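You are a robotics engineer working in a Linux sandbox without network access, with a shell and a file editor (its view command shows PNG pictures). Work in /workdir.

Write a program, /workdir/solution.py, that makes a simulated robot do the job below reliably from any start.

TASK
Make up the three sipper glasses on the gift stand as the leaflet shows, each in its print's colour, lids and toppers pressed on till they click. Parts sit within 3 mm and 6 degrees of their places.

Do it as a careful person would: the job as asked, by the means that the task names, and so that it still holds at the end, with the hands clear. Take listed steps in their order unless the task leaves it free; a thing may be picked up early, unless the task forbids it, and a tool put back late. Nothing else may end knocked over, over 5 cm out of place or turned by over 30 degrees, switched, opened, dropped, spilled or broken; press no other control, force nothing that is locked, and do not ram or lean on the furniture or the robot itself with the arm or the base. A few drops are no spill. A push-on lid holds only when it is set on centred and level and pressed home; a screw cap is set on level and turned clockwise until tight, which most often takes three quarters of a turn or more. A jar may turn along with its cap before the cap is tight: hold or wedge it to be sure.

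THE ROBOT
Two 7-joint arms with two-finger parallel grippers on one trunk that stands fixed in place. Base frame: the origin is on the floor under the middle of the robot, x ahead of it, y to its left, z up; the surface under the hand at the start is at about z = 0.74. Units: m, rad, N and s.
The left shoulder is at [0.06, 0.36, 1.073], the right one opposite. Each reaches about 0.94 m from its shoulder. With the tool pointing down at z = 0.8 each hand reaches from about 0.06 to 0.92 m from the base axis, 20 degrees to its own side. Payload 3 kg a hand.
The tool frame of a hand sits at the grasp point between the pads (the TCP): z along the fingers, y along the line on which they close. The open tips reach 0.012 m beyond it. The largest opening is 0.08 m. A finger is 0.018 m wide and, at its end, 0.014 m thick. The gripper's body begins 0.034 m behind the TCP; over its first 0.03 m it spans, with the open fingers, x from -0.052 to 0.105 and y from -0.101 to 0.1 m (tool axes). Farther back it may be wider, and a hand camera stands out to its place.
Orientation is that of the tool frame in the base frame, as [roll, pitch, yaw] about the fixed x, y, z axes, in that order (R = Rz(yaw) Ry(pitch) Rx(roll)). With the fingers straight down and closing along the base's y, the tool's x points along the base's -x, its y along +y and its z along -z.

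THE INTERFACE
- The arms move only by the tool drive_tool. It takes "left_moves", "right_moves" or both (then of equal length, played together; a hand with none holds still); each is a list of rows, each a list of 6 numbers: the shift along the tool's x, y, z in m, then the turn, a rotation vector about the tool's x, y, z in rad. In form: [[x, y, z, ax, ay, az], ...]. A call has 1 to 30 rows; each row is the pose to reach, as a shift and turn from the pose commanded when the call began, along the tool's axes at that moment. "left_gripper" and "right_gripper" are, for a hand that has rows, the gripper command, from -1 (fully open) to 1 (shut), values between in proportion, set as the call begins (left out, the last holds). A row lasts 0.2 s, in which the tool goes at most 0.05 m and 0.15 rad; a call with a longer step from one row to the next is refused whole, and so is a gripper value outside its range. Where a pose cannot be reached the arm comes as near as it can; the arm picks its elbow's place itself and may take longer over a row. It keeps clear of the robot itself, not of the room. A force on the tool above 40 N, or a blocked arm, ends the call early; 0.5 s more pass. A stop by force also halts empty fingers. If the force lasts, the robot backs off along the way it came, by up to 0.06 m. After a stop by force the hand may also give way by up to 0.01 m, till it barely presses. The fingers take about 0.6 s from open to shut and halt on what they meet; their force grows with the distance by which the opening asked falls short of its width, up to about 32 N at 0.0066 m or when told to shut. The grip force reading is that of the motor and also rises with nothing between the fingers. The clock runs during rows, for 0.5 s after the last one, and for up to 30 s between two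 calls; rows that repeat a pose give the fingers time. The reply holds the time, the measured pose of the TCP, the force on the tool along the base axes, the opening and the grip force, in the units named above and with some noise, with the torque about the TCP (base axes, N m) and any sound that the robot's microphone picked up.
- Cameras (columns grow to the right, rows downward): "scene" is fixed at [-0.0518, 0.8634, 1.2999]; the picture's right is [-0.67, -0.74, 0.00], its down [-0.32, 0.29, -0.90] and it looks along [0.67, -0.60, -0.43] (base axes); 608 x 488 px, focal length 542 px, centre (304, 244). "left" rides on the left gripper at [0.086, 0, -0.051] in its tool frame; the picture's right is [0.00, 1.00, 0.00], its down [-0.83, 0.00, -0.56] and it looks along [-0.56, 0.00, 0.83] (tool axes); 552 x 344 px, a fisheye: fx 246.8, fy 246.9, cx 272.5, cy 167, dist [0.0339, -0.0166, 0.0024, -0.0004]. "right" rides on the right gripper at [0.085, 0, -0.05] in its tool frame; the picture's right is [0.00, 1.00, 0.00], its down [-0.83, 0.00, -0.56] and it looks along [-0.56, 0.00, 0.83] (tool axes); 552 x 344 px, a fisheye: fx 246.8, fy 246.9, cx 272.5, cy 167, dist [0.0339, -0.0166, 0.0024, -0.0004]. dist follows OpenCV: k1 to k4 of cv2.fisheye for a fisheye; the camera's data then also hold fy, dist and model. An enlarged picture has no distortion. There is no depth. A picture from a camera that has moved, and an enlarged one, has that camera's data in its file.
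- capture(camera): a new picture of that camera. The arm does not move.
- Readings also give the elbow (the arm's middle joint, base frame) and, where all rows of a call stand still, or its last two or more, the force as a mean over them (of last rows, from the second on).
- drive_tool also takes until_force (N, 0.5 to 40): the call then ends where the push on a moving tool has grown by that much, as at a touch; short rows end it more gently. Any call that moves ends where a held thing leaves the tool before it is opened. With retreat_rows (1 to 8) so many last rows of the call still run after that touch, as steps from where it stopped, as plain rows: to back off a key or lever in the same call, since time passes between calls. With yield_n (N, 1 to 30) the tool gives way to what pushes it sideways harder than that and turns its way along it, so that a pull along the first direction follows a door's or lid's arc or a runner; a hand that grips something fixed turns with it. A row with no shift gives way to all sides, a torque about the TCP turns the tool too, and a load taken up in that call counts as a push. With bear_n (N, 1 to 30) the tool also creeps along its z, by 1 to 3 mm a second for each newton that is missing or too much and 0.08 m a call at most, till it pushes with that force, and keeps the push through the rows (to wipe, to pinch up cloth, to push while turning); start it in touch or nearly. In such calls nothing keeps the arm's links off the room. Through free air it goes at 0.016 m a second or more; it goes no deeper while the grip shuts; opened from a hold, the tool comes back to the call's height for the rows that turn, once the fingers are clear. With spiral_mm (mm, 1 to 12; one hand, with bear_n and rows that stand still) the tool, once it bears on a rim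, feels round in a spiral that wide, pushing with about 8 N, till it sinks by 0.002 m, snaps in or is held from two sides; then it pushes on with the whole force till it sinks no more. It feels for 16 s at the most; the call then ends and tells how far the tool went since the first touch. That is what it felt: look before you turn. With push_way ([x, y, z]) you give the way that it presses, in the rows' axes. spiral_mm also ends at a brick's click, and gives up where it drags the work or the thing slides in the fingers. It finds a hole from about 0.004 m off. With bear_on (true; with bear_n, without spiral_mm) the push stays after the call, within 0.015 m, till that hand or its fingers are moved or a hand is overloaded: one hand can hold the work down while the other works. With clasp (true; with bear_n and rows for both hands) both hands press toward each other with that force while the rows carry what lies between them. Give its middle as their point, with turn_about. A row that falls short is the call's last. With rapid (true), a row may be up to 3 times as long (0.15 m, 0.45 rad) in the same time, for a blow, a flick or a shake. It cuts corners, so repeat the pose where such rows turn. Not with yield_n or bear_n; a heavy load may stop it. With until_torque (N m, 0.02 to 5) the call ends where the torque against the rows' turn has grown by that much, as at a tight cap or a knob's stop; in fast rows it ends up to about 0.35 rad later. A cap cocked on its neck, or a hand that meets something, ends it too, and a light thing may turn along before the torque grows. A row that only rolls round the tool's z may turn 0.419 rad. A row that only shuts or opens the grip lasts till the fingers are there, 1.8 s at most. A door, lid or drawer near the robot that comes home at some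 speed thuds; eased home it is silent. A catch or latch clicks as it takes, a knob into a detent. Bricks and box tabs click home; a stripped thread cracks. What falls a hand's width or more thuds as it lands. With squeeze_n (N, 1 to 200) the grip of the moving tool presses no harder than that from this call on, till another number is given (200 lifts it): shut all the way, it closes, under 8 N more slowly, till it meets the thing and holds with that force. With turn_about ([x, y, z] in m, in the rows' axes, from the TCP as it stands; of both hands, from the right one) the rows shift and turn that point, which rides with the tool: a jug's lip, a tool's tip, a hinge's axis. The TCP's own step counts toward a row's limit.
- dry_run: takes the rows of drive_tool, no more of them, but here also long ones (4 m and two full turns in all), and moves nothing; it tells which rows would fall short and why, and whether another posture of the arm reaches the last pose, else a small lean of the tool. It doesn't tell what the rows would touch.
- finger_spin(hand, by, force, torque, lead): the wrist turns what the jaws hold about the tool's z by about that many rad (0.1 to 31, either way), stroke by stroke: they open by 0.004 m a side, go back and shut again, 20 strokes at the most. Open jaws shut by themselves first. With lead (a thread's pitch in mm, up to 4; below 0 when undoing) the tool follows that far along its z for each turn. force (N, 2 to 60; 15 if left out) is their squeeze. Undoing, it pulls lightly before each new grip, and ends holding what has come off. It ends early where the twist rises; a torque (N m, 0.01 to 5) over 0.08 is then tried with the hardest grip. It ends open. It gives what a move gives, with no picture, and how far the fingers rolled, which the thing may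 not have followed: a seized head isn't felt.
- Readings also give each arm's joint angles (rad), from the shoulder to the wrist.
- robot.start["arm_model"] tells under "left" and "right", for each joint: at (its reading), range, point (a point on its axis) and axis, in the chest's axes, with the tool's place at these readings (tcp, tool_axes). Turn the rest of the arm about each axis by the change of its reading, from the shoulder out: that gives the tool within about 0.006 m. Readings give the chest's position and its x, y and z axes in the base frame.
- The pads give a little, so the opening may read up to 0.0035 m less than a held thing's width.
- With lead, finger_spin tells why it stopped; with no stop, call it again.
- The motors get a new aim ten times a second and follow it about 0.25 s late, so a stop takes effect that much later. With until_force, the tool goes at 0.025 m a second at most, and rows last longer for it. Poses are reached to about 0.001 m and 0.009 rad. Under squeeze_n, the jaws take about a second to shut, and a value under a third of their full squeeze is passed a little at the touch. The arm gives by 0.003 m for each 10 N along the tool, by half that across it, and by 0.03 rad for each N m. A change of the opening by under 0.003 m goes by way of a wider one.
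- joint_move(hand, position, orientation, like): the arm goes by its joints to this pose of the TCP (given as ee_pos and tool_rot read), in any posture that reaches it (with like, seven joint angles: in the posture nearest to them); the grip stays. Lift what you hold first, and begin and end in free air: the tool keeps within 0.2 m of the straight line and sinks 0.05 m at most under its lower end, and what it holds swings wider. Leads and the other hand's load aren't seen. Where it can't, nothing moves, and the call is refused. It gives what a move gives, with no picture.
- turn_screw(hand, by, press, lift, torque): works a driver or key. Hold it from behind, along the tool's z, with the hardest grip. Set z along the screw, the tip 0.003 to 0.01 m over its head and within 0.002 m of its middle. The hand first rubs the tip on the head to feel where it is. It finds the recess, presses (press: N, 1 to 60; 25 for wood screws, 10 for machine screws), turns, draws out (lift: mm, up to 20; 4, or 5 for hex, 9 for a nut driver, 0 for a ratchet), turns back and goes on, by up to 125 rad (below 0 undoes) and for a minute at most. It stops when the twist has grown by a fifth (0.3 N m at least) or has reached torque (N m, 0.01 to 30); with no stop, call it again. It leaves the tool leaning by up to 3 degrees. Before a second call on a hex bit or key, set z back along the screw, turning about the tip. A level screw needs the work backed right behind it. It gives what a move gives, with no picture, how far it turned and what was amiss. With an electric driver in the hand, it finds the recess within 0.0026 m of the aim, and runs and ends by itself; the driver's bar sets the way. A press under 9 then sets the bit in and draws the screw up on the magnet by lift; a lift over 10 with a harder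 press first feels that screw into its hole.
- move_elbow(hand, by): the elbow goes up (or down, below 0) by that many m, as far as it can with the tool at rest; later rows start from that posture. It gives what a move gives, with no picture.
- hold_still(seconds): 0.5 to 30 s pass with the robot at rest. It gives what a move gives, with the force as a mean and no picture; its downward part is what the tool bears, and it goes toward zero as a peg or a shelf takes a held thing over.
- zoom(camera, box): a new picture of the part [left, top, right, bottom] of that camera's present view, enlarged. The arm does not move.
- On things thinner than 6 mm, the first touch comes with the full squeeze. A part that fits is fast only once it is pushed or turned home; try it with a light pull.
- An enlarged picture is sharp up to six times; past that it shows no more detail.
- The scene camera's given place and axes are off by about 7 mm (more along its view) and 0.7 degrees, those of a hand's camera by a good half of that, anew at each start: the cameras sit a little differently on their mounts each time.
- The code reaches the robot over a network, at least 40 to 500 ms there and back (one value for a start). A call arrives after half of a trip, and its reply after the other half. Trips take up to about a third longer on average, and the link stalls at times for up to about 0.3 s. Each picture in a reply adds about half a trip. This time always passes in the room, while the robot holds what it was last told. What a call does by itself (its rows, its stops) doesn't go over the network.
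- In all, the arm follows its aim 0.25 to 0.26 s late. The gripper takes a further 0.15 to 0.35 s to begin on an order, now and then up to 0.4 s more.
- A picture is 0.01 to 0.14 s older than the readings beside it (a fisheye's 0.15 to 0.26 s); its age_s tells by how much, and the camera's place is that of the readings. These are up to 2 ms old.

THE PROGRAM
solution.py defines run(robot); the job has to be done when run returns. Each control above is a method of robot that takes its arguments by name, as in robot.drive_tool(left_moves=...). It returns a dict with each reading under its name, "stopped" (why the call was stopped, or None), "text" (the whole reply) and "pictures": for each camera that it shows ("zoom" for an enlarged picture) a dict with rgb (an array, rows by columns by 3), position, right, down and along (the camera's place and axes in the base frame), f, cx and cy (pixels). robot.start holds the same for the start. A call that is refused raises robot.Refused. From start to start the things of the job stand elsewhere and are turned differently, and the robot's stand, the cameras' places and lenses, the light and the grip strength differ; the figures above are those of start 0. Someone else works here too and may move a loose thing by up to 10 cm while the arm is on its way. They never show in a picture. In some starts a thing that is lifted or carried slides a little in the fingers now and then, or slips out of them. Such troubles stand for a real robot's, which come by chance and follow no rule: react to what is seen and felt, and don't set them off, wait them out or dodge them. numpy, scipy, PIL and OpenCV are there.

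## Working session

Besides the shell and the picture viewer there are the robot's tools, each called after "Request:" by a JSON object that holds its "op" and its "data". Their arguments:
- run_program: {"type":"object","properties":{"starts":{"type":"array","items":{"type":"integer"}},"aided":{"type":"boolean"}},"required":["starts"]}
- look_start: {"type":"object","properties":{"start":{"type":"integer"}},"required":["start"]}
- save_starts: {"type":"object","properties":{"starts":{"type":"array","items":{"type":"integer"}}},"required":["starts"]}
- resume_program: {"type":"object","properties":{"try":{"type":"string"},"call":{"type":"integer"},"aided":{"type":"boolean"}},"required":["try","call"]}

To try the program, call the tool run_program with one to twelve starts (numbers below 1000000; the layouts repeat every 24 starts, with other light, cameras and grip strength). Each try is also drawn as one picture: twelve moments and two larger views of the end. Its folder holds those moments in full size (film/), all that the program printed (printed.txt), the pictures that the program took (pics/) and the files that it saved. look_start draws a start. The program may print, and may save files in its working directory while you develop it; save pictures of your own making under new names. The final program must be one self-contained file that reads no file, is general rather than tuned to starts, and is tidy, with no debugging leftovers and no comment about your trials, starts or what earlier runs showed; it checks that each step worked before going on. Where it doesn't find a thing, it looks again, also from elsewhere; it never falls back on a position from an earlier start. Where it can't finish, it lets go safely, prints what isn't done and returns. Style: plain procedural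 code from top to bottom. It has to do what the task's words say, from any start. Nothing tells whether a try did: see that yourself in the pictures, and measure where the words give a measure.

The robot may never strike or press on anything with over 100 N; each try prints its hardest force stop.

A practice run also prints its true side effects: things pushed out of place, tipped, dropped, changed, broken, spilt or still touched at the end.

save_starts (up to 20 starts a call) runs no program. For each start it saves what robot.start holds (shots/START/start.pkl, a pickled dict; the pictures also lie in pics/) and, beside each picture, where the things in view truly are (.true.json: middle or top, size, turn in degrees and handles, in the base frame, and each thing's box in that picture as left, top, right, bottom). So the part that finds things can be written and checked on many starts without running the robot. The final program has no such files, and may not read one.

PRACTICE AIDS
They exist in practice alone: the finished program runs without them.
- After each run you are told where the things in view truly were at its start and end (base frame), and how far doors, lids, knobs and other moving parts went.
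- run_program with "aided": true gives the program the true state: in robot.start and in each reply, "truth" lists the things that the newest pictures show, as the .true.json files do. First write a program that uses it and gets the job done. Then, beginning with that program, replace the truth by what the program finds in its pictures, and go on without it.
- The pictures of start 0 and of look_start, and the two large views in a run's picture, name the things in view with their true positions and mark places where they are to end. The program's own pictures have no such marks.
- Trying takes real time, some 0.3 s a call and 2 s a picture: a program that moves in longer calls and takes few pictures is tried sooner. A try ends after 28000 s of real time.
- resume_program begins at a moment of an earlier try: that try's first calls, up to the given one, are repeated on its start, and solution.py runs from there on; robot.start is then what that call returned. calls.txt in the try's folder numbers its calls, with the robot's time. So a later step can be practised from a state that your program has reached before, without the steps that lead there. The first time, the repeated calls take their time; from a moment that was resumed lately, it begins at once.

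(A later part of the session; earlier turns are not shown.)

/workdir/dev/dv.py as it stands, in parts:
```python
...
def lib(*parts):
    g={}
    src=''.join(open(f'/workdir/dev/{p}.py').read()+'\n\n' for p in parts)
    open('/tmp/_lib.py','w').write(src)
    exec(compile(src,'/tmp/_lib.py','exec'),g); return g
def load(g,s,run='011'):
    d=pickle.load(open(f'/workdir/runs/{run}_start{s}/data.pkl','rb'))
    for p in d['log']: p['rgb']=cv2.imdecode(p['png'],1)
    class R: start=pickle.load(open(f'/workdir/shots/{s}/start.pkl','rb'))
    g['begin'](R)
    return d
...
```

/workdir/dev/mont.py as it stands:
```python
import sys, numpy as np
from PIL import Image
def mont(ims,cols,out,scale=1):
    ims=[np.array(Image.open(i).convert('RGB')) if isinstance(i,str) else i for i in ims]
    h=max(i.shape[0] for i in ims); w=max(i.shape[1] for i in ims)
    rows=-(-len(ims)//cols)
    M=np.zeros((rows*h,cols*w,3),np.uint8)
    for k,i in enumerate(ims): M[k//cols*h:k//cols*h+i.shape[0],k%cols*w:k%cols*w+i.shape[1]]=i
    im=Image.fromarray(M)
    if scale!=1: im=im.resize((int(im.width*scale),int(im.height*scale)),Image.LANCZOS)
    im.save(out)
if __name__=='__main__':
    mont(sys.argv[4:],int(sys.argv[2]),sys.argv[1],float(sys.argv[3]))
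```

```bash
cd /workdir; cat dev/p2.py; cat dev/dv.py; cat dev/base0.py; cat solution.py; ls dev runs; nproc; free -g
```

```text
# ------------------------------------------------------------------ the parts

TABLE = 0.74
MAT = 0.749
COLOURS = ("purple", "pink", "yellow")
HUES = {"purple": (240, 300), "pink": (305, 355), "yellow": (33, 56),
        "wood": (15, 50), "teal": (150, 215)}


def tubes(*rows):
    """A shape made of upright tubes (x, y, inner radius, outer radius, bottom, top), given in mm."""
    return np.array(rows, float) / 1000


PETALS = [(9.0 * np.cos(a), 9.0 * np.sin(a), 0, 4.5, -0.5, 7.5) for a in np.arange(6) * np.pi / 3]
SHAPES = {
    "pocket": tubes((0, 0, 30, 35, -4, 3.5), (0, 0, 0, 30, -4, -3.5)),
    "boot": tubes((0, 0, 25.7, 28.5, -11, 11), (0, 0, 0, 25.7, -11, -8)),
    "glass": tubes((0, 0, 23.4, 25, -43, 43)),
    "lid": tubes((0, 0, 4.7, 26.5, -2, 9), (0, 0, 4.7, 22, -9, -2)),
    "straw": tubes((0, 0, 3, 4, -66, 66)),
    "topper": tubes((0, 0, 4.5, 8, -9, -0.5), (0, 0, 0, 9, -0.5, 7.5), (0, 0, 0, 4.2, 7.5, 8.2), *PETALS),
    "holder": tubes((0, 0, 5, 12, -15, 15)),
}


def half_height(kind):
    return SHAPES[kind][:, 5].max() / 2 - SHAPES[kind][:, 4].min() / 2


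def radius(kind):
    shape = SHAPES[kind]
    return (np.hypot(shape[:, 0], shape[:, 1]) + shape[:, 3]).max()


def circle(n):
    a = np.arange(n) * 2 * np.pi / n
    return np.c_[np.cos(a), np.sin(a), np.zeros(n)]


def corner_points(shape, n=24):
    """Points on the outer circles of a shape; their hull is the shape's hull."""
    return np.vstack([[x, y, z] + r * circle(n) for x, y, _, r, *ends in shape for z in ends])


def hand_boxes(gap):
    """The hand as boxes in the tool frame: (x from, x to, y from, y to, z from, z to)."""
    g = gap * 500
    finger = [(-9, 9, g, g + 14.5, -6, 12), (-10, 10, g + 8, g + 22, -16, -6), (-11, 11, g + 12, g + 27, -34, -16)]
    other = [(a, b, -d, -c, e, f) for a, b, c, d, e, f in finger]
    body = [(-21, 21, -102, 102, -60, -34), (-29, 29, -102, 102, -150, -60), (-53, -29, -30, 30, -84, -46),
            (72, 106, -14, 14, -88, -53), (29, 80, -8, 8, -100, -70), (-45, 45, -45, 45, -260, -100)]
    return np.array(finger + other + body) / 1000


# ------------------------------------------------------------------ fitting a shape to pictures

def develop(picture):
    """Add to a picture its colour masks and the strength of its edges by direction."""
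    rgb = picture["rgb"].astype(np.float32) / 255
    soft = cv2.GaussianBlur(rgb, (0, 0), 0.9)
    hue, saturation, value = cv2.split(cv2.cvtColor(soft / state["white"][picture["hand"]], cv2.COLOR_RGB2HSV))
    masks = {name: (hue > low) & (hue < high) & (saturation > 0.3) & (value > 0.05)
             for name, (low, high) in HUES.items()}
    masks["yellow"] &= saturation > 0.74
    masks["wood"] &= ~masks["yellow"]
    light = cv2.GaussianBlur(rgb.max(2), (0, 0), 6) + 0.06
    dx, dy = (cv2.Sobel(soft, cv2.CV_32F, i, 1 - i) / (8 * light[..., None]) for i in (1, 0))
    tensor = np.dstack([(dx * dx).sum(2), (dx * dy).sum(2), (dy * dy).sum(2)])
    grain = np.sqrt(np.median(tensor[..., 0] + tensor[..., 2]))
    picture.update(masks=masks, hue=hue, saturation=saturation, value=value,
                   edges=(tensor / (0.008 + 2 * grain) ** 2).astype(np.float32))
    return picture


def sample(image, pixels, order=cv2.INTER_LINEAR):
    flat = pixels.reshape(-1, 2).astype(np.float32)
    padded = np.zeros((-(-len(flat) // 512) * 512, 2), np.float32)
    padded[:len(flat)] = flat
    values = cv2.remap(image, padded.reshape(-1, 512, 2), None, order)
    return values.reshape(len(padded), -1)[:len(flat)].reshape(pixels.shape[:-1] + image.shape[2:])


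def edge_strength(edges, pixels, normals):
    j = sample(edges, pixels)
    nx, ny = normals[..., 0], normals[..., 1]
    across = j[..., 0] * nx * nx + 2 * j[..., 1] * nx * ny + j[..., 2] * ny * ny
    along = j[..., 0] + j[..., 2] - across
    return np.sqrt(np.maximum(across - 2 * along, 0))


def in_frame(picture, pixels, margin=3):
    size = picture["rgb"].shape[1::-1]
    return ((pixels > margin) & (pixels < np.subtract(size, margin))).all(-1)


def behind_hand(picture, points):
    """Which points the hand's own fingers and body hide from its camera."""
    p, R = picture["pose"]
    eye = (camera(picture)[0] - p) @ R
    way = ((points - p) @ R - eye)[:, None, :] + 1e-9
    boxes = hand_boxes(picture["gap"] + 0.0005)[:7].reshape(-1, 3, 2)
    near, far = (boxes[..., 0] - 0.0007 - eye) / way, (boxes[..., 1] + 0.0007 - eye) / way
    enter, leave = np.minimum(near, far).max(-1), np.maximum(near, far).min(-1)
    return ((enter < leave) & (enter < 1) & (leave > 0)).any(-1)


def behind_shape(shape, points, eye):
    """Which points the shape hides from the eye, all in the shape's own frame."""
    skin = 0.00012
    start = points[:, None, :2] - shape[:, :2]
    way = (eye - points)[:, None, :] + 1e-9
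    t0, t1 = ((z - points[:, 2:]) / way[..., 2] for z in (shape[:, 4] + skin, shape[:, 5] - skin))
    first, last = np.maximum(np.minimum(t0, t1), 0), np.minimum(np.maximum(t0, t1), 1)
    flat = way[..., :2]
    nearest = np.clip(-(start * flat).sum(-1) / (flat * flat).sum(-1), first, np.maximum(first, last))
    a, b, c = (np.linalg.norm(start + t[..., None] * flat, axis=-1) for t in (first, nearest, last))
    return ((first < last) & (b < shape[:, 3] - skin) & (np.maximum(a, c) > shape[:, 2] + skin)).any(-1)


def outline(picture, shape, p, R, spacing=0.0012):
    """The shape's edges that the picture can show: points, pixels and normals in the picture."""
    eye = (camera(picture)[0] - p) @ R
    points, tangents = [], []
    for x, y, inner, outer, bottom, top in shape:
        for r in (inner, outer)[int(inner == 0):]:
            ring = circle(int(2 * np.pi * r / spacing) + 6)
            for z in (bottom, top):
                points.append([x, y, z] + r * ring)
                tangents.append(np.cross(UP, ring))
        toward = eye[:2] - [x, y]
        if np.linalg.norm(toward) > outer:
            heights = np.arange(bottom + spacing / 2, top, spacing)
            for sign in (1, -1):
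                a = heading(toward) + sign * np.arccos(outer / np.linalg.norm(toward))
                points.append([x + outer * np.cos(a), y + outer * np.sin(a), 0] + heights[:, None] * UP)
                tangents.append(np.tile(UP, (len(heights), 1)))
    points, tangents = np.vstack(points), np.vstack(tangents)
    across = unit(np.cross(tangents, eye - points))
    flush = np.ones(len(points), bool)
    for sign in (1, -1):
        flush &= inside_shape(shape, points + sign * 0.0003 * unit(across * [1, 1, 0]))
    shown = ~flush & ~behind_shape(shape, points, eye)
    points, tangents = p + points[shown] @ R.T, tangents[shown] @ R.T
    pixels = project(picture, points)
    along = unit(project(picture, points + 1e-4 * tangents) - pixels)
    shown = in_frame(picture, pixels) & ~behind_hand(picture, points)
    return points[shown], pixels[shown], along[shown] @ [[0, 1], [-1, 0]]


def inside_shape(shape, points):
    r = np.linalg.norm(points[:, None, :2] - shape[:, :2], axis=-1)
    z = points[:, 2:]
    return ((r >= shape[:, 2]) & (r <= shape[:, 3]) & (z > shape[:, 4] - 1e-5) & (z < shape[:, 5] + 1e-5)
            & ((z > shape[:, 4] + 1e-5) | (z < shape[:, 5] - 1e-5))).any(-1)


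def pixel_size(picture, p):
    place, axes = camera(picture)
    return ((p - place) @ axes[:, 2]) / picture["f"]


def edge_offsets(picture, shape, p, R, window):
    """For each outline point the distance (m) to the edge nearby, its weight and its change with the pose."""
    points, pixels, normals = outline(picture, shape, p, R)
    if len(points) == 0:
        return np.zeros(0), np.zeros(0), np.zeros((0, 6))
    size = pixel_size(picture, p)
    width = max(window / size, 1.2)
    steps = np.linspace(-2 * width, 2 * width, 2 * int(np.clip(3 * width, 5, 30)) + 1)
    strength = edge_strength(picture["edges"], pixels[:, None] + steps[:, None] * normals[:, None], normals[:, None])
    peak = (strength[:, 1:-1] >= strength[:, :-2]) & (strength[:, 1:-1] > strength[:, 2:])
    trust = strength[:, 1:-1] ** 1.5 / (strength[:, 1:-1] ** 1.5 + 1.5)
    merit = peak * trust * np.exp(-0.5 * (steps[1:-1] / width) ** 2)
    rows, best = np.arange(len(points)), merit.argmax(1)
    a, b, c = (strength[rows, best + i] for i in range(3))
    offset = steps[best + 1] + (steps[1] - steps[0]) * np.clip((a - c) / (2 * (a - 2 * b + c) - 1e-9), -0.5, 0.5)
    slope = np.stack([((project(picture, points + 1e-4 * e) - pixels) * normals).sum(1) for e in np.eye(3)], 1)
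    slope *= size / 1e-4
    return offset * size, merit[rows, best], np.c_[slope, np.cross(points - p, slope)]


def fit(pictures, shape, p, R, doubt, frame=np.eye(3), windows=(2, 1.5, 1, 0.7, 0.5, 0.35, 0.3, 0.3)):
    """Pull a shape onto the pictures' edges.

    doubt: how far the given pose may be off along (mm) and about (degrees) the frame's axes.
    Returns the pose and the share of its outline that lies on edges.
    """
    both = np.kron(np.eye(2), frame)
    prior = both @ np.diag(np.r_[np.divide(doubt[:3], 1000), np.radians(doubt[3:])] ** -2.0) @ both.T
    p0, R0, score = p, R, 0.0
    for window in np.divide(windows, 1000):
        found = [edge_offsets(picture, shape, p, R, window) for picture in pictures]
        offset, weight, slope = (np.concatenate(column) for column in zip(*found))
        if len(offset) < 12:
            return p0, R0, 0.0
        score = weight.mean()
        weight = weight / (0.0003 + window / 2) ** 2
        away = np.r_[p - p0, turn_vector(R @ R0.T)]
        step = np.linalg.solve(slope.T @ (slope * weight[:, None]) + prior,
                               slope.T @ (weight * offset) - prior @ away)
        p, R = p + step[:3], turn(step[3:]) @ R
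    return p, R, score


import sys,pickle,glob,time,importlib,os
import numpy as np,cv2
sys.path.insert(0,'/workdir/dev')
from mont import mont
np.set_printoptions(precision=4,suppress=True,linewidth=160)
def lib(*parts):
    g={}
    src=''.join(open(f'/workdir/dev/{p}.py').read()+'\n\n' for p in parts)
    open('/tmp/_lib.py','w').write(src)
    exec(compile(src,'/tmp/_lib.py','exec'),g); return g
def load(g,s,run='011'):
    d=pickle.load(open(f'/workdir/runs/{run}_start{s}/data.pkl','rb'))
    for p in d['log']: p['rgb']=cv2.imdecode(p['png'],1)
    class R: start=pickle.load(open(f'/workdir/shots/{s}/start.pkl','rb'))
    g['begin'](R)
    return d
KIND={'glass boot':'boot','sipper lid':'lid','straw topper':'topper','straw':'straw','sipper glass':'glass','gift stand':'stand'}
def kind(t):
    for k,v in KIND.items():
        if t['name'].endswith(k): return v
def draw(g,pic,items,gain=1.3):
    im=np.clip(pic['rgb']*gain,0,255).astype(np.uint8).copy()
    for shape,p,R in items:
        for u in g['outline'](pic,shape,p,R)[1]: cv2.circle(im,(int(u[0]*8),int(u[1]*8)),6,(0,255,0),-1,cv2.LINE_AA,3)
    return im
import time, pickle
import numpy as np, cv2
from scipy.spatial.transform import Rotation as Rot
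S={}
def pose(r,h):
    return np.array(r[h+'_ee_pos']), Rot.from_euler('xyz',r[h+'_tool_rot']).as_matrix()
def tool(yaw=0,pitch=0):
    # yaw 0: camera toward the robot
    return Rot.from_euler('z',yaw,degrees=True).as_matrix()@np.diag([-1.,1,-1])@Rot.from_euler('y',pitch,degrees=True).as_matrix()
def init(robot):
    S['robot']=robot; S['r']=robot.start
    for h in('left','right'): S[h]=pose(robot.start,h)
def go(h,p,R=None,step=0.04,hold=0,**kw):
    p0,R0=S[h]
    if R is None: R=R0
    p=np.array(p,float)
    d=R0.T@(p-p0); w=Rot.from_matrix(R0.T@R).as_rotvec()
    n=int(max(1,np.ceil(np.linalg.norm(d)/step-1e-6),np.ceil(np.linalg.norm(w)/0.14)))
    rows=[list(np.r_[d,w]*(i+1)/n) for i in range(n)]
    rows+=[rows[-1]]*hold
    if 'grip' in kw: kw[h+'_gripper']=kw.pop('grip')
    t=time.time()
    r=S['robot'].drive_tool(**{h+'_moves':rows},**kw)
    S['r']=r
    pm,Rm=pose(r,h)
    S[h]=(pm,Rm) if r['stopped'] else (p,R)
    if S.get('v',1): print(h[0],pm.round(4),'err',((pm-p)*1000).round(1),'F',r[h+'_ft_force'],'gap',r[h+'_finger_gap'],'stop',(r['stopped'] or '')[:70],r.get('heard',''))
    return r
def things(r,name): return [t for t in r['truth'] if t['name']==name]
CAM=np.array([0.086,0,-0.051]); CAMR=np.array([[0,1,0],[-0.8262,0,-0.5633],[-0.5633,0,0.8262]]).T
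def fish_px(v):
    th=np.arctan2(np.hypot(v[0],v[1]),v[2]); k=[0.0339,-0.0166,0.0024,-0.0004]
    td=th*(1+k[0]*th**2+k[1]*th**4+k[2]*th**6+k[3]*th**8)
    return np.array([272.5,167])+246.8*td*v[:2]/max(np.hypot(v[0],v[1]),1e-9)
def zoom_at(h,P,rad):
    p,R=pose(S['r'],h)
    v=(R@CAMR).T@(np.array(P)-p-R@CAM)
    c=fish_px(v); w=246.8*rad/np.linalg.norm(v)
    b=[max(0,c[0]-w),max(0,c[1]-w),min(552,c[0]+w),min(344,c[1]+w)]
    r=S['robot'].zoom(camera=h,box=[int(x) for x in b])
    return r
def look(h,P,dist,yaw,pitch,rad):
    R=tool(yaw,pitch)
    c=np.array(P)-dist*(R@CAMR)[:,2]
    go(h,c-R@CAM,R,hold=2)
    return zoom_at(h,P,rad)
def scene_zoom(P,rad):
    c=S['robot'].start['pictures']['scene']
    d=np.array(P)-c['position']; z=d@c['along']
    u=c['cx']+c['f']*(d@c['right'])/z; v=c['cy']+c['f']*(d@c['down'])/z; w=c['f']*rad/z
    return S['robot'].zoom(camera='scene',box=[max(0,int(u-w)),max(0,int(v-w*.8)),min(608,int(u+w)),min(488,int(v+w*.8))])
def extra(r):
    L=[l for l in r['text'].split('\n') if not any(k in l for k in('ee_pos','tool_rot','ft_force','_torque','finger_gap','gripper_force','joint','elbow','chest','clock','right_mean'))]
    L=[l for l in L if not l.startswith('stopped in')]
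    if L and S.get('v',1): print('   >>',L)
def dz(h,d,**kw):
    r=go(h,S[h][0]+[0,0,d],**kw); extra(r); return r
def gap(g): return 1-2*g/0.08
def tr(name):
    r=S['robot'].capture(camera='scene')
    for t in r['truth']:
        if name in t['name']: print('   T',t['name'],t['centre'],t['yaw'],t['tilt'],t['foot_top_z'])
"""Make up three sipper glasses on the gift stand, step by step as the leaflet shows."""
import cv2
import numpy as np
from scipy import ndimage
from scipy.optimize import least_squares
from scipy.spatial.transform import Rotation

# ------------------------------------------------------------------ the robot

HANDS = ("left", "right")
SIDE = {"left": 1, "right": -1}
UP = np.array([0.0, 0.0, 1.0])
FINGERS_DOWN = np.diag([-1.0, 1.0, -1.0])
OPEN = 0.08
ARM_REACH = 0.711                      # shoulder to wrist, a little short of stretched
WRIST_RANGE = np.radians([-195, 100])  # of the left hand; the right one is its mirror image

robot = None
state = {}


def unit(v):
    return v / np.maximum(np.linalg.norm(v, axis=-1, keepdims=True), 1e-12)


def turn(vector):
    return cv2.Rodrigues(np.asarray(vector, float))[0]


def turn_vector(R):
    return Rotation.from_matrix(R).as_rotvec()


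def angle(a, b):
    return np.degrees(np.arccos(np.clip(unit(a) @ unit(b), -1, 1)))


def shortest_turn(a, b):
    """The rotation vector that takes direction a to direction b."""
    normal = np.cross(a, b)
    if np.linalg.norm(normal) < 1e-9:
        normal = np.cross(a, [0.6, 0.8, 0.01])
    return unit(normal) * np.radians(angle(a, b))


def heading(v):
    return np.arctan2(v[1], v[0])


def tool(yaw, pitch=0.0):
    """Fingers down and camera toward the robot at (0, 0); a pitch above 0 raises the camera."""
    return turn(UP * yaw) @ FINGERS_DOWN @ turn([0, np.radians(pitch), 0])


def shoulder(hand):
    return np.array([0.06, 0.36 * SIDE[hand], 1.073])


def lean_and_yaw(hand, p, R):
    """Split a tool orientation into a lean and a yaw, the yaw on the wrist's own branch."""
    lean = shortest_turn(-UP, R[:, 2])
    yaw = heading(-(turn(lean).T @ R)[:, 0])
    middle = heading(p - shoulder(hand)) + SIDE[hand] * WRIST_RANGE.mean()
    return lean, middle + (yaw - middle + np.pi) % (2 * np.pi) - np.pi


def stretch(hand, p, R):
    """Distance from the shoulder to the wrist's middle with the tool at this pose."""
    d = p - 0.207 * R[:, 2] - shoulder(hand)
    along = d @ R[:, 2]
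    return np.hypot(along, np.linalg.norm(d - along * R[:, 2]) - 0.088)


def wrist_turn(hand, p, R):
    return SIDE[hand] * (lean_and_yaw(hand, p, R)[1] - heading(p - shoulder(hand)))


def reaches(hand, p, R):
    return (0.25 < stretch(hand, p, R) < ARM_REACH
            and WRIST_RANGE[0] < wrist_turn(hand, p, R) < WRIST_RANGE[1])


def measured(hand):
    reply = state["reply"]
    return (np.array(reply[hand + "_ee_pos"]),
            Rotation.from_euler("xyz", reply[hand + "_tool_rot"]).as_matrix())


def finger_gap(hand):
    return state["reply"][hand + "_finger_gap"]


def poses_between(hand, start, end, step):
    lean0, yaw0 = lean_and_yaw(hand, *start)
    lean1, yaw1 = lean_and_yaw(hand, *end)
    swing = np.linalg.norm(lean1 - lean0) + abs(yaw1 - yaw0)
    n = int(np.ceil(max(np.linalg.norm(end[0] - start[0]) / step, swing / 0.14, 1e-3)))
    return [(start[0] + s * (end[0] - start[0]),
             turn(lean0 + s * (lean1 - lean0)) @ tool(yaw0 + s * (yaw1 - yaw0)))
            for s in np.arange(1, n + 1) / n]


def poses_through(hand, start, waypoints, step=0.04):
    poses = [start]
    for waypoint in waypoints:
        poses += poses_between(hand, poses[-1], waypoint, step)
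    return poses[1:]


def rows_for(hand, poses):
    p0, R0 = state["aim"][hand]
    return [np.r_[R0.T @ (p - p0), turn_vector(R0.T @ R)].tolist() for p, R in poses]


def drive(hand, poses, gap=None, **options):
    """Play the poses as rows. True if they ran to their end."""
    if gap is not None:
        options[hand + "_gripper"] = float(np.clip(1 - 2 * gap / OPEN, -1, 1))
    while poses:
        R0 = state["aim"][hand][1]
        count = next((i for i, (_, R) in enumerate(poses[:30]) if np.trace(R0.T @ R) < -0.8), 30)
        batch, poses = poses[:count], poses[count:]
        reply = robot.drive_tool(**{hand + "_moves": rows_for(hand, batch)}, **options)
        state["reply"] = reply
        state["heard"] += str(reply.get("heard", ""))
        p, R = measured(hand)
        if reply["stopped"] and "as much as was asked" in reply["stopped"]:
            origin = state["aim"][hand][0]
            way = unit(batch[-1][0] - origin)
            state["aim"][hand] = (origin + way * ((p - origin) @ way), R0)
            return False
        if reply["stopped"] or np.linalg.norm(p - batch[-1][0]) > 0.008:
            state["aim"][hand] = (p, R)
            return False
        state["aim"][hand] = batch[-1]
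    return True


def move(hand, waypoints, gap=None):
    """Go through the waypoints in free air and ease into the last one."""
    poses = poses_through(hand, state["aim"][hand], waypoints)
    before = poses[-2] if len(poses) > 1 else state["aim"][hand]
    p, R = poses[-1]
    easing = [(p + s * (before[0] - p), R) for s in (0.25, 0.06, 0)]
    return drive(hand, poses[:-1] + easing, gap)


# ------------------------------------------------------------------ the hand cameras

def begin(machine):
    global robot
    robot = machine
    state.clear()
    state.update(reply=robot.start, heard="", aim={}, mount={}, lens={}, mount_error={})
    for hand in HANDS:
        p, R = state["aim"][hand] = measured(hand)
        lens = state["lens"][hand] = robot.start["pictures"][hand]
        state["mount"][hand] = (R.T @ (lens["position"] - p), R.T @ camera_axes(lens))
        state["mount_error"][hand] = np.zeros(6)


def camera_axes(picture):
    u, _, vt = np.linalg.svd(np.array([picture["right"], picture["down"], picture["along"]]).T)
    return u @ vt


def fisheye_pixels(hand, pose, points):
    """Where the points would show in the hand's fisheye with the tool at this pose."""
    lens, (offset, axes) = state["lens"][hand], state["mount"][hand]
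    q = ((np.atleast_2d(points) - pose[0]) @ pose[1] - offset) @ axes
    off_axis = np.arctan2(np.hypot(q[:, 0], q[:, 1]), q[:, 2])
    bent = off_axis * np.polyval(np.r_[lens["dist"][::-1], 1], off_axis ** 2)
    return [lens["cx"], lens["cy"]] + lens["f"] * bent[:, None] * unit(q[:, :2])


def zoom(hand, box):
    """An enlarged picture, with the tool's pose and opening at the time."""
    picture = robot.zoom(camera=hand, box=[int(round(x)) for x in box])["pictures"]["zoom"]
    return dict(picture, hand=hand, pose=measured(hand), gap=finger_gap(hand),
                axes=camera_axes(picture))


def zoom_on(hand, points, margin):
    """An enlarged picture of the points and the margin (m) around them."""
    around = np.atleast_2d(points)[:, None] + margin * np.vstack([np.eye(3), -np.eye(3)])
    pixels = fisheye_pixels(hand, measured(hand), around.reshape(-1, 3))
    low, high = pixels.min(0), pixels.max(0)
    size = np.array(state["lens"][hand]["rgb"].shape[1::-1])
    half = np.clip((high - low).max() / 2, 46, 150)
    middle = np.clip((low + high) / 2, half, size - half)
    return zoom(hand, np.r_[middle - half, middle + half])


def camera(picture):
    """The true place and axes of the camera, as far as its mount has been measured."""
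    error = state["mount_error"][picture["hand"]]
    return picture["position"] + picture["axes"] @ error[:3], picture["axes"] @ turn(error[3:])


def project(picture, points):
    place, axes = camera(picture)
    q = (points - place) @ axes
    return picture["f"] * q[..., :2] / np.maximum(q[..., 2:], 1e-3) + [picture["cx"], picture["cy"]]


def rays(picture, pixels):
    flat = (np.asarray(pixels, float) - [picture["cx"], picture["cy"]]) / picture["f"]
    return unit(np.concatenate([flat, np.ones_like(flat[..., :1])], -1)) @ camera(picture)[1].T


def at_height(picture, pixels, z):
    place, way = camera(picture)[0], rays(picture, pixels)
    return place + way * (z - place[2]) / np.minimum(way[..., 2:], -1e-3)


def viewing_pose(hand, point, R, height, sideways=0.0, down=-8.0):
    """The tool's pose at this height from which the point shows so many degrees off the camera's axis."""
    offset, axes = state["mount"][hand]
    way = R @ axes @ unit(np.r_[np.tan(np.radians([sideways, down])), 1])
    place = point + way * (height + (R @ offset)[2] - point[2]) / way[2]
    return place - R @ offset, R

import pickle
LOG=[]
def keep(pic,tag,**kw):
    d=dict(pic,tag=tag,**kw); d['png']=cv2.imencode('.png',d.pop('rgb'))[1]; LOG.append(d)
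def run(machine):
    begin(machine)
    truth={}
    for t in robot.start['truth']: truth[(t['name'],tuple(t['centre']))]=t
    truth=list(truth.values())
    for hand,ys in (('left',(0.1,0.35,0.6)),('right',(-0.1,-0.33))):
        p,R=state['aim'][hand]
        move(hand,[(np.r_[p[:2],1.08],R)],gap=0)
        st=[(0.50,y,15) for y in ys]+[(0.68,y,3) for y in ys[::-1]]
        for x,y,pitch in st:
            ok=move(hand,[(np.array([x,y,1.08]),tool(0,pitch))])
            if not ok: print('fail',hand,x,y,stretch(hand,np.array([x,y,1.08]),tool(0,pitch)))
            keep(zoom(hand,[142,0,402,260]),'survey')
        move(hand,[(np.array([0.4,0.42*SIDE[hand],1.08]),tool(0))],gap=0.08)
    for hand in HANDS:
        c=[t for t in truth if ('lid' in t['name'] or 'boot' in t['name']) and t['tilt']==0]
        t=min(c,key=lambda t:np.linalg.norm(np.array(t['centre'][:2])-[0.5,0.3*SIDE[hand]]))
        P=np.array(t['centre']); az=heading(P-shoulder(hand))
        for yaw,pitch,z,u,v in [(-90,0,.93,0,5),(-30,0,.93,25,-25),(0,20,1.06,0,0),(0,25,.93,0,5),(30,0,.93,-25,-25),(90,0,.93,0,5)]:
            pose=viewing_pose(hand,P,tool(az+np.radians(yaw),pitch),z,u,v)
            if reaches(hand,*pose):
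                ok=move(hand,[pose])
                if ok: keep(zoom_on(hand,P,0.045),'calib',thing=t)
                else: print('fail calib',hand,yaw,state['reply']['stopped'])
            else: print('skip',hand,yaw,pitch)
        mine=[t for t in truth if (t['centre'][1]>-0.04)==(hand=='left')]
        mine.sort(key=lambda t:t['centre'][1])
        for t in mine:
            P=np.array(t['centre']); az=heading(P-shoulder(hand))
            odd=t['tilt']>5 or t['name']=='sipper glass'
            for dy in ((0,-60*SIDE[hand]) if odd else (0,)):
                for pitch,v in ((0,-8),(0,2),(-10,0),(-20,0),(-25,5)):
                    pose=viewing_pose(hand,P,tool(az+np.radians(dy),pitch),0.94 if dy==0 else 1.02,0,v)
                    if reaches(hand,*pose):
                        if move(hand,[pose]):
                            keep(zoom_on(hand,P,max(t['size'])*0.55+0.02),'close',thing=t)
                        else: print('fail',hand,t['name'],state['reply']['stopped'])
                        break
        move(hand,[(np.array([0.4,0.42*SIDE[hand],1.08]),tool(0))])
    pickle.dump(dict(log=LOG,truth=truth,mount=state['mount']),open('data.pkl','wb'))
dev:
base0.py
dv.py
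mont.py
p1.py
p2.py

runs:
002_start0
004_start1
005_start1
006_start1
007_start1
008_start4
009_start4
010_start4
011_start0
011_start1
011_start10
011_start2
011_start5
011_start7
011_start8
011_start9
2
               total        used        free      shared  buff/cache   available
Mem:               3           0           3           0           0           3
Swap:              0           0           0
```

```bash
cd /workdir; cat > /tmp/a.py <<'E'
from dv import *
g=lib('p1','p2'); globals().update(g)
d=load(g,5)
print([ (p['tag'],p['hand']) for p in d['log']])
for t in d['truth']: print(t)
mont([p['rgb'] for p in d['log'] if p['tag']=='survey'],4,'/tmp/m.png',0.8)
mont([p['rgb'] for p in d['log'] if p['tag']=='close'],6,'/tmp/m2.png',0.55)
E
./py /tmp/a.py; cat dev/mont.py; cat py
```

```text
[('survey', 'left'), ('survey', 'left'), ('survey', 'left'), ('survey', 'left'), ('survey', 'left'), ('survey', 'left'), ('survey', 'right'), ('survey', 'right'), ('survey', 'right'), ('survey', 'right'), ('calib', 'left'), ('calib', 'left'), ('calib', 'left'), ('calib', 'left'), ('calib', 'left'), ('close', 'left'), ('close', 'left'), ('close', 'left'), ('close', 'left'), ('close', 'left'), ('close', 'left'), ('close', 'left'), ('close', 'left'), ('close', 'left'), ('close', 'left'), ('close', 'left'), ('close', 'left'), ('close', 'left'), ('close', 'left'), ('close', 'left'), ('calib', 'right'), ('calib', 'right'), ('calib', 'right'), ('close', 'right'), ('close', 'right'), ('close', 'right'), ('close', 'right'), ('close', 'right'), ('close', 'right'), ('close', 'right')]
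{'name': 'gift stand', 'centre': [0.4, 0.213, 0.749], 'size': [0.25, 0.092, 0.019], 'yaw': 83.0, 'tilt': 0, 'foot_top_z': [0.74, 0.759]}
{'name': 'purple glass boot', 'centre': [0.565, 0.618, 0.758], 'size': [0.057, 0.057, 0.022], 'yaw': 3.0, 'tilt': 16, 'foot_top_z': [0.739, 0.777]}
{'name': 'sipper glass', 'centre': [0.703, 0.494, 0.765], 'size': [0.05, 0.05, 0.086], 'yaw': 95.0, 'tilt': 90, 'foot_top_z': [0.73, 0.799]}
{'name': 'purple straw', 'centre': [0.586, -0.175, 0.815], 'size': [0.008, 0.008, 0.132], 'yaw': 0.0, 'tilt': 0, 'foot_top_z': [0.749, 0.881]}
{'name': 'pink glass boot', 'centre': [0.513, 0.122, 0.751], 'size': [0.057, 0.057, 0.022], 'yaw': -74.0, 'tilt': 0, 'foot_top_z': [0.74, 0.762]}
{'name': 'sipper glass', 'centre': [0.428, 0.588, 0.792], 'size': [0.05, 0.05, 0.086], 'yaw': -157.0, 'tilt': 0, 'foot_top_z': [0.749, 0.835]}
{'name': 'pink straw', 'centre': [0.406, -0.175, 0.815], 'size': [0.008, 0.008, 0.132], 'yaw': 0.0, 'tilt': 0, 'foot_top_z': [0.749, 0.881]}
{'name': 'yellow glass boot', 'centre': [0.571, 0.298, 0.751], 'size': [0.057, 0.057, 0.022], 'yaw': 95.0, 'tilt': 0, 'foot_top_z': [0.74, 0.762]}
{'name': 'sipper glass', 'centre': [0.693, 0.582, 0.783], 'size': [0.05, 0.05, 0.086], 'yaw': -33.0, 'tilt': 0, 'foot_top_z': [0.74, 0.826]}
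{'name': 'yellow straw', 'centre': [0.496, -0.175, 0.815], 'size': [0.008, 0.008, 0.132], 'yaw': 0.0, 'tilt': 0, 'foot_top_z': [0.749, 0.881]}
{'name': 'purple sipper lid', 'centre': [0.624, 0.026, 0.754], 'size': [0.053, 0.053, 0.018], 'yaw': -97.0, 'tilt': 16, 'foot_top_z': [0.737, 0.77]}
{'name': 'purple straw topper', 'centre': [0.645, -0.059, 0.749], 'size': [0.027, 0.027, 0.018], 'yaw': -2.0, 'tilt': 0, 'foot_top_z': [0.74, 0.758]}
{'name': 'pink sipper lid', 'centre': [0.629, 0.123, 0.749], 'size': [0.053, 0.053, 0.018], 'yaw': -92.0, 'tilt': 0, 'foot_top_z': [0.74, 0.758]}
{'name': 'pink straw topper', 'centre': [0.332, 0.005, 0.749], 'size': [0.027, 0.027, 0.018], 'yaw': 90.0, 'tilt': 0, 'foot_top_z': [0.74, 0.758]}
{'name': 'yellow sipper lid', 'centre': [0.473, -0.334, 0.749], 'size': [0.053, 0.053, 0.018], 'yaw': -9.0, 'tilt': 0, 'foot_top_z': [0.74, 0.758]}
{'name': 'yellow straw topper', 'centre': [0.645, -0.119, 0.753], 'size': [0.027, 0.027, 0.018], 'yaw': -92.0, 'tilt': 90, 'foot_top_z': [0.737, 0.77]}
import sys, numpy as np
from PIL import Image
def mont(ims,cols,out,scale=1):
    ims=[np.array(Image.open(i).convert('RGB')) if isinstance(i,str) else i for i in ims]
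    h=max(i.shape[0] for i in ims); w=max(i.shape[1] for i in ims)
    rows=-(-len(ims)//cols)
    M=np.zeros((rows*h,cols*w,3),np.uint8)
    for k,i in enumerate(ims): M[k//cols*h:k//cols*h+i.shape[0],k%cols*w:k%cols*w+i.shape[1]]=i
    im=Image.fromarray(M)
    if scale!=1: im=im.resize((int(im.width*scale),int(im.height*scale)),Image.LANCZOS)
    im.save(out)
if __name__=='__main__':
    mont(sys.argv[4:],int(sys.argv[2]),sys.argv[1],float(sys.argv[3]))
#!/bin/bash
PYTHONPATH=/workdir/dev:$PYTHONPATH exec python3 "$@"
```

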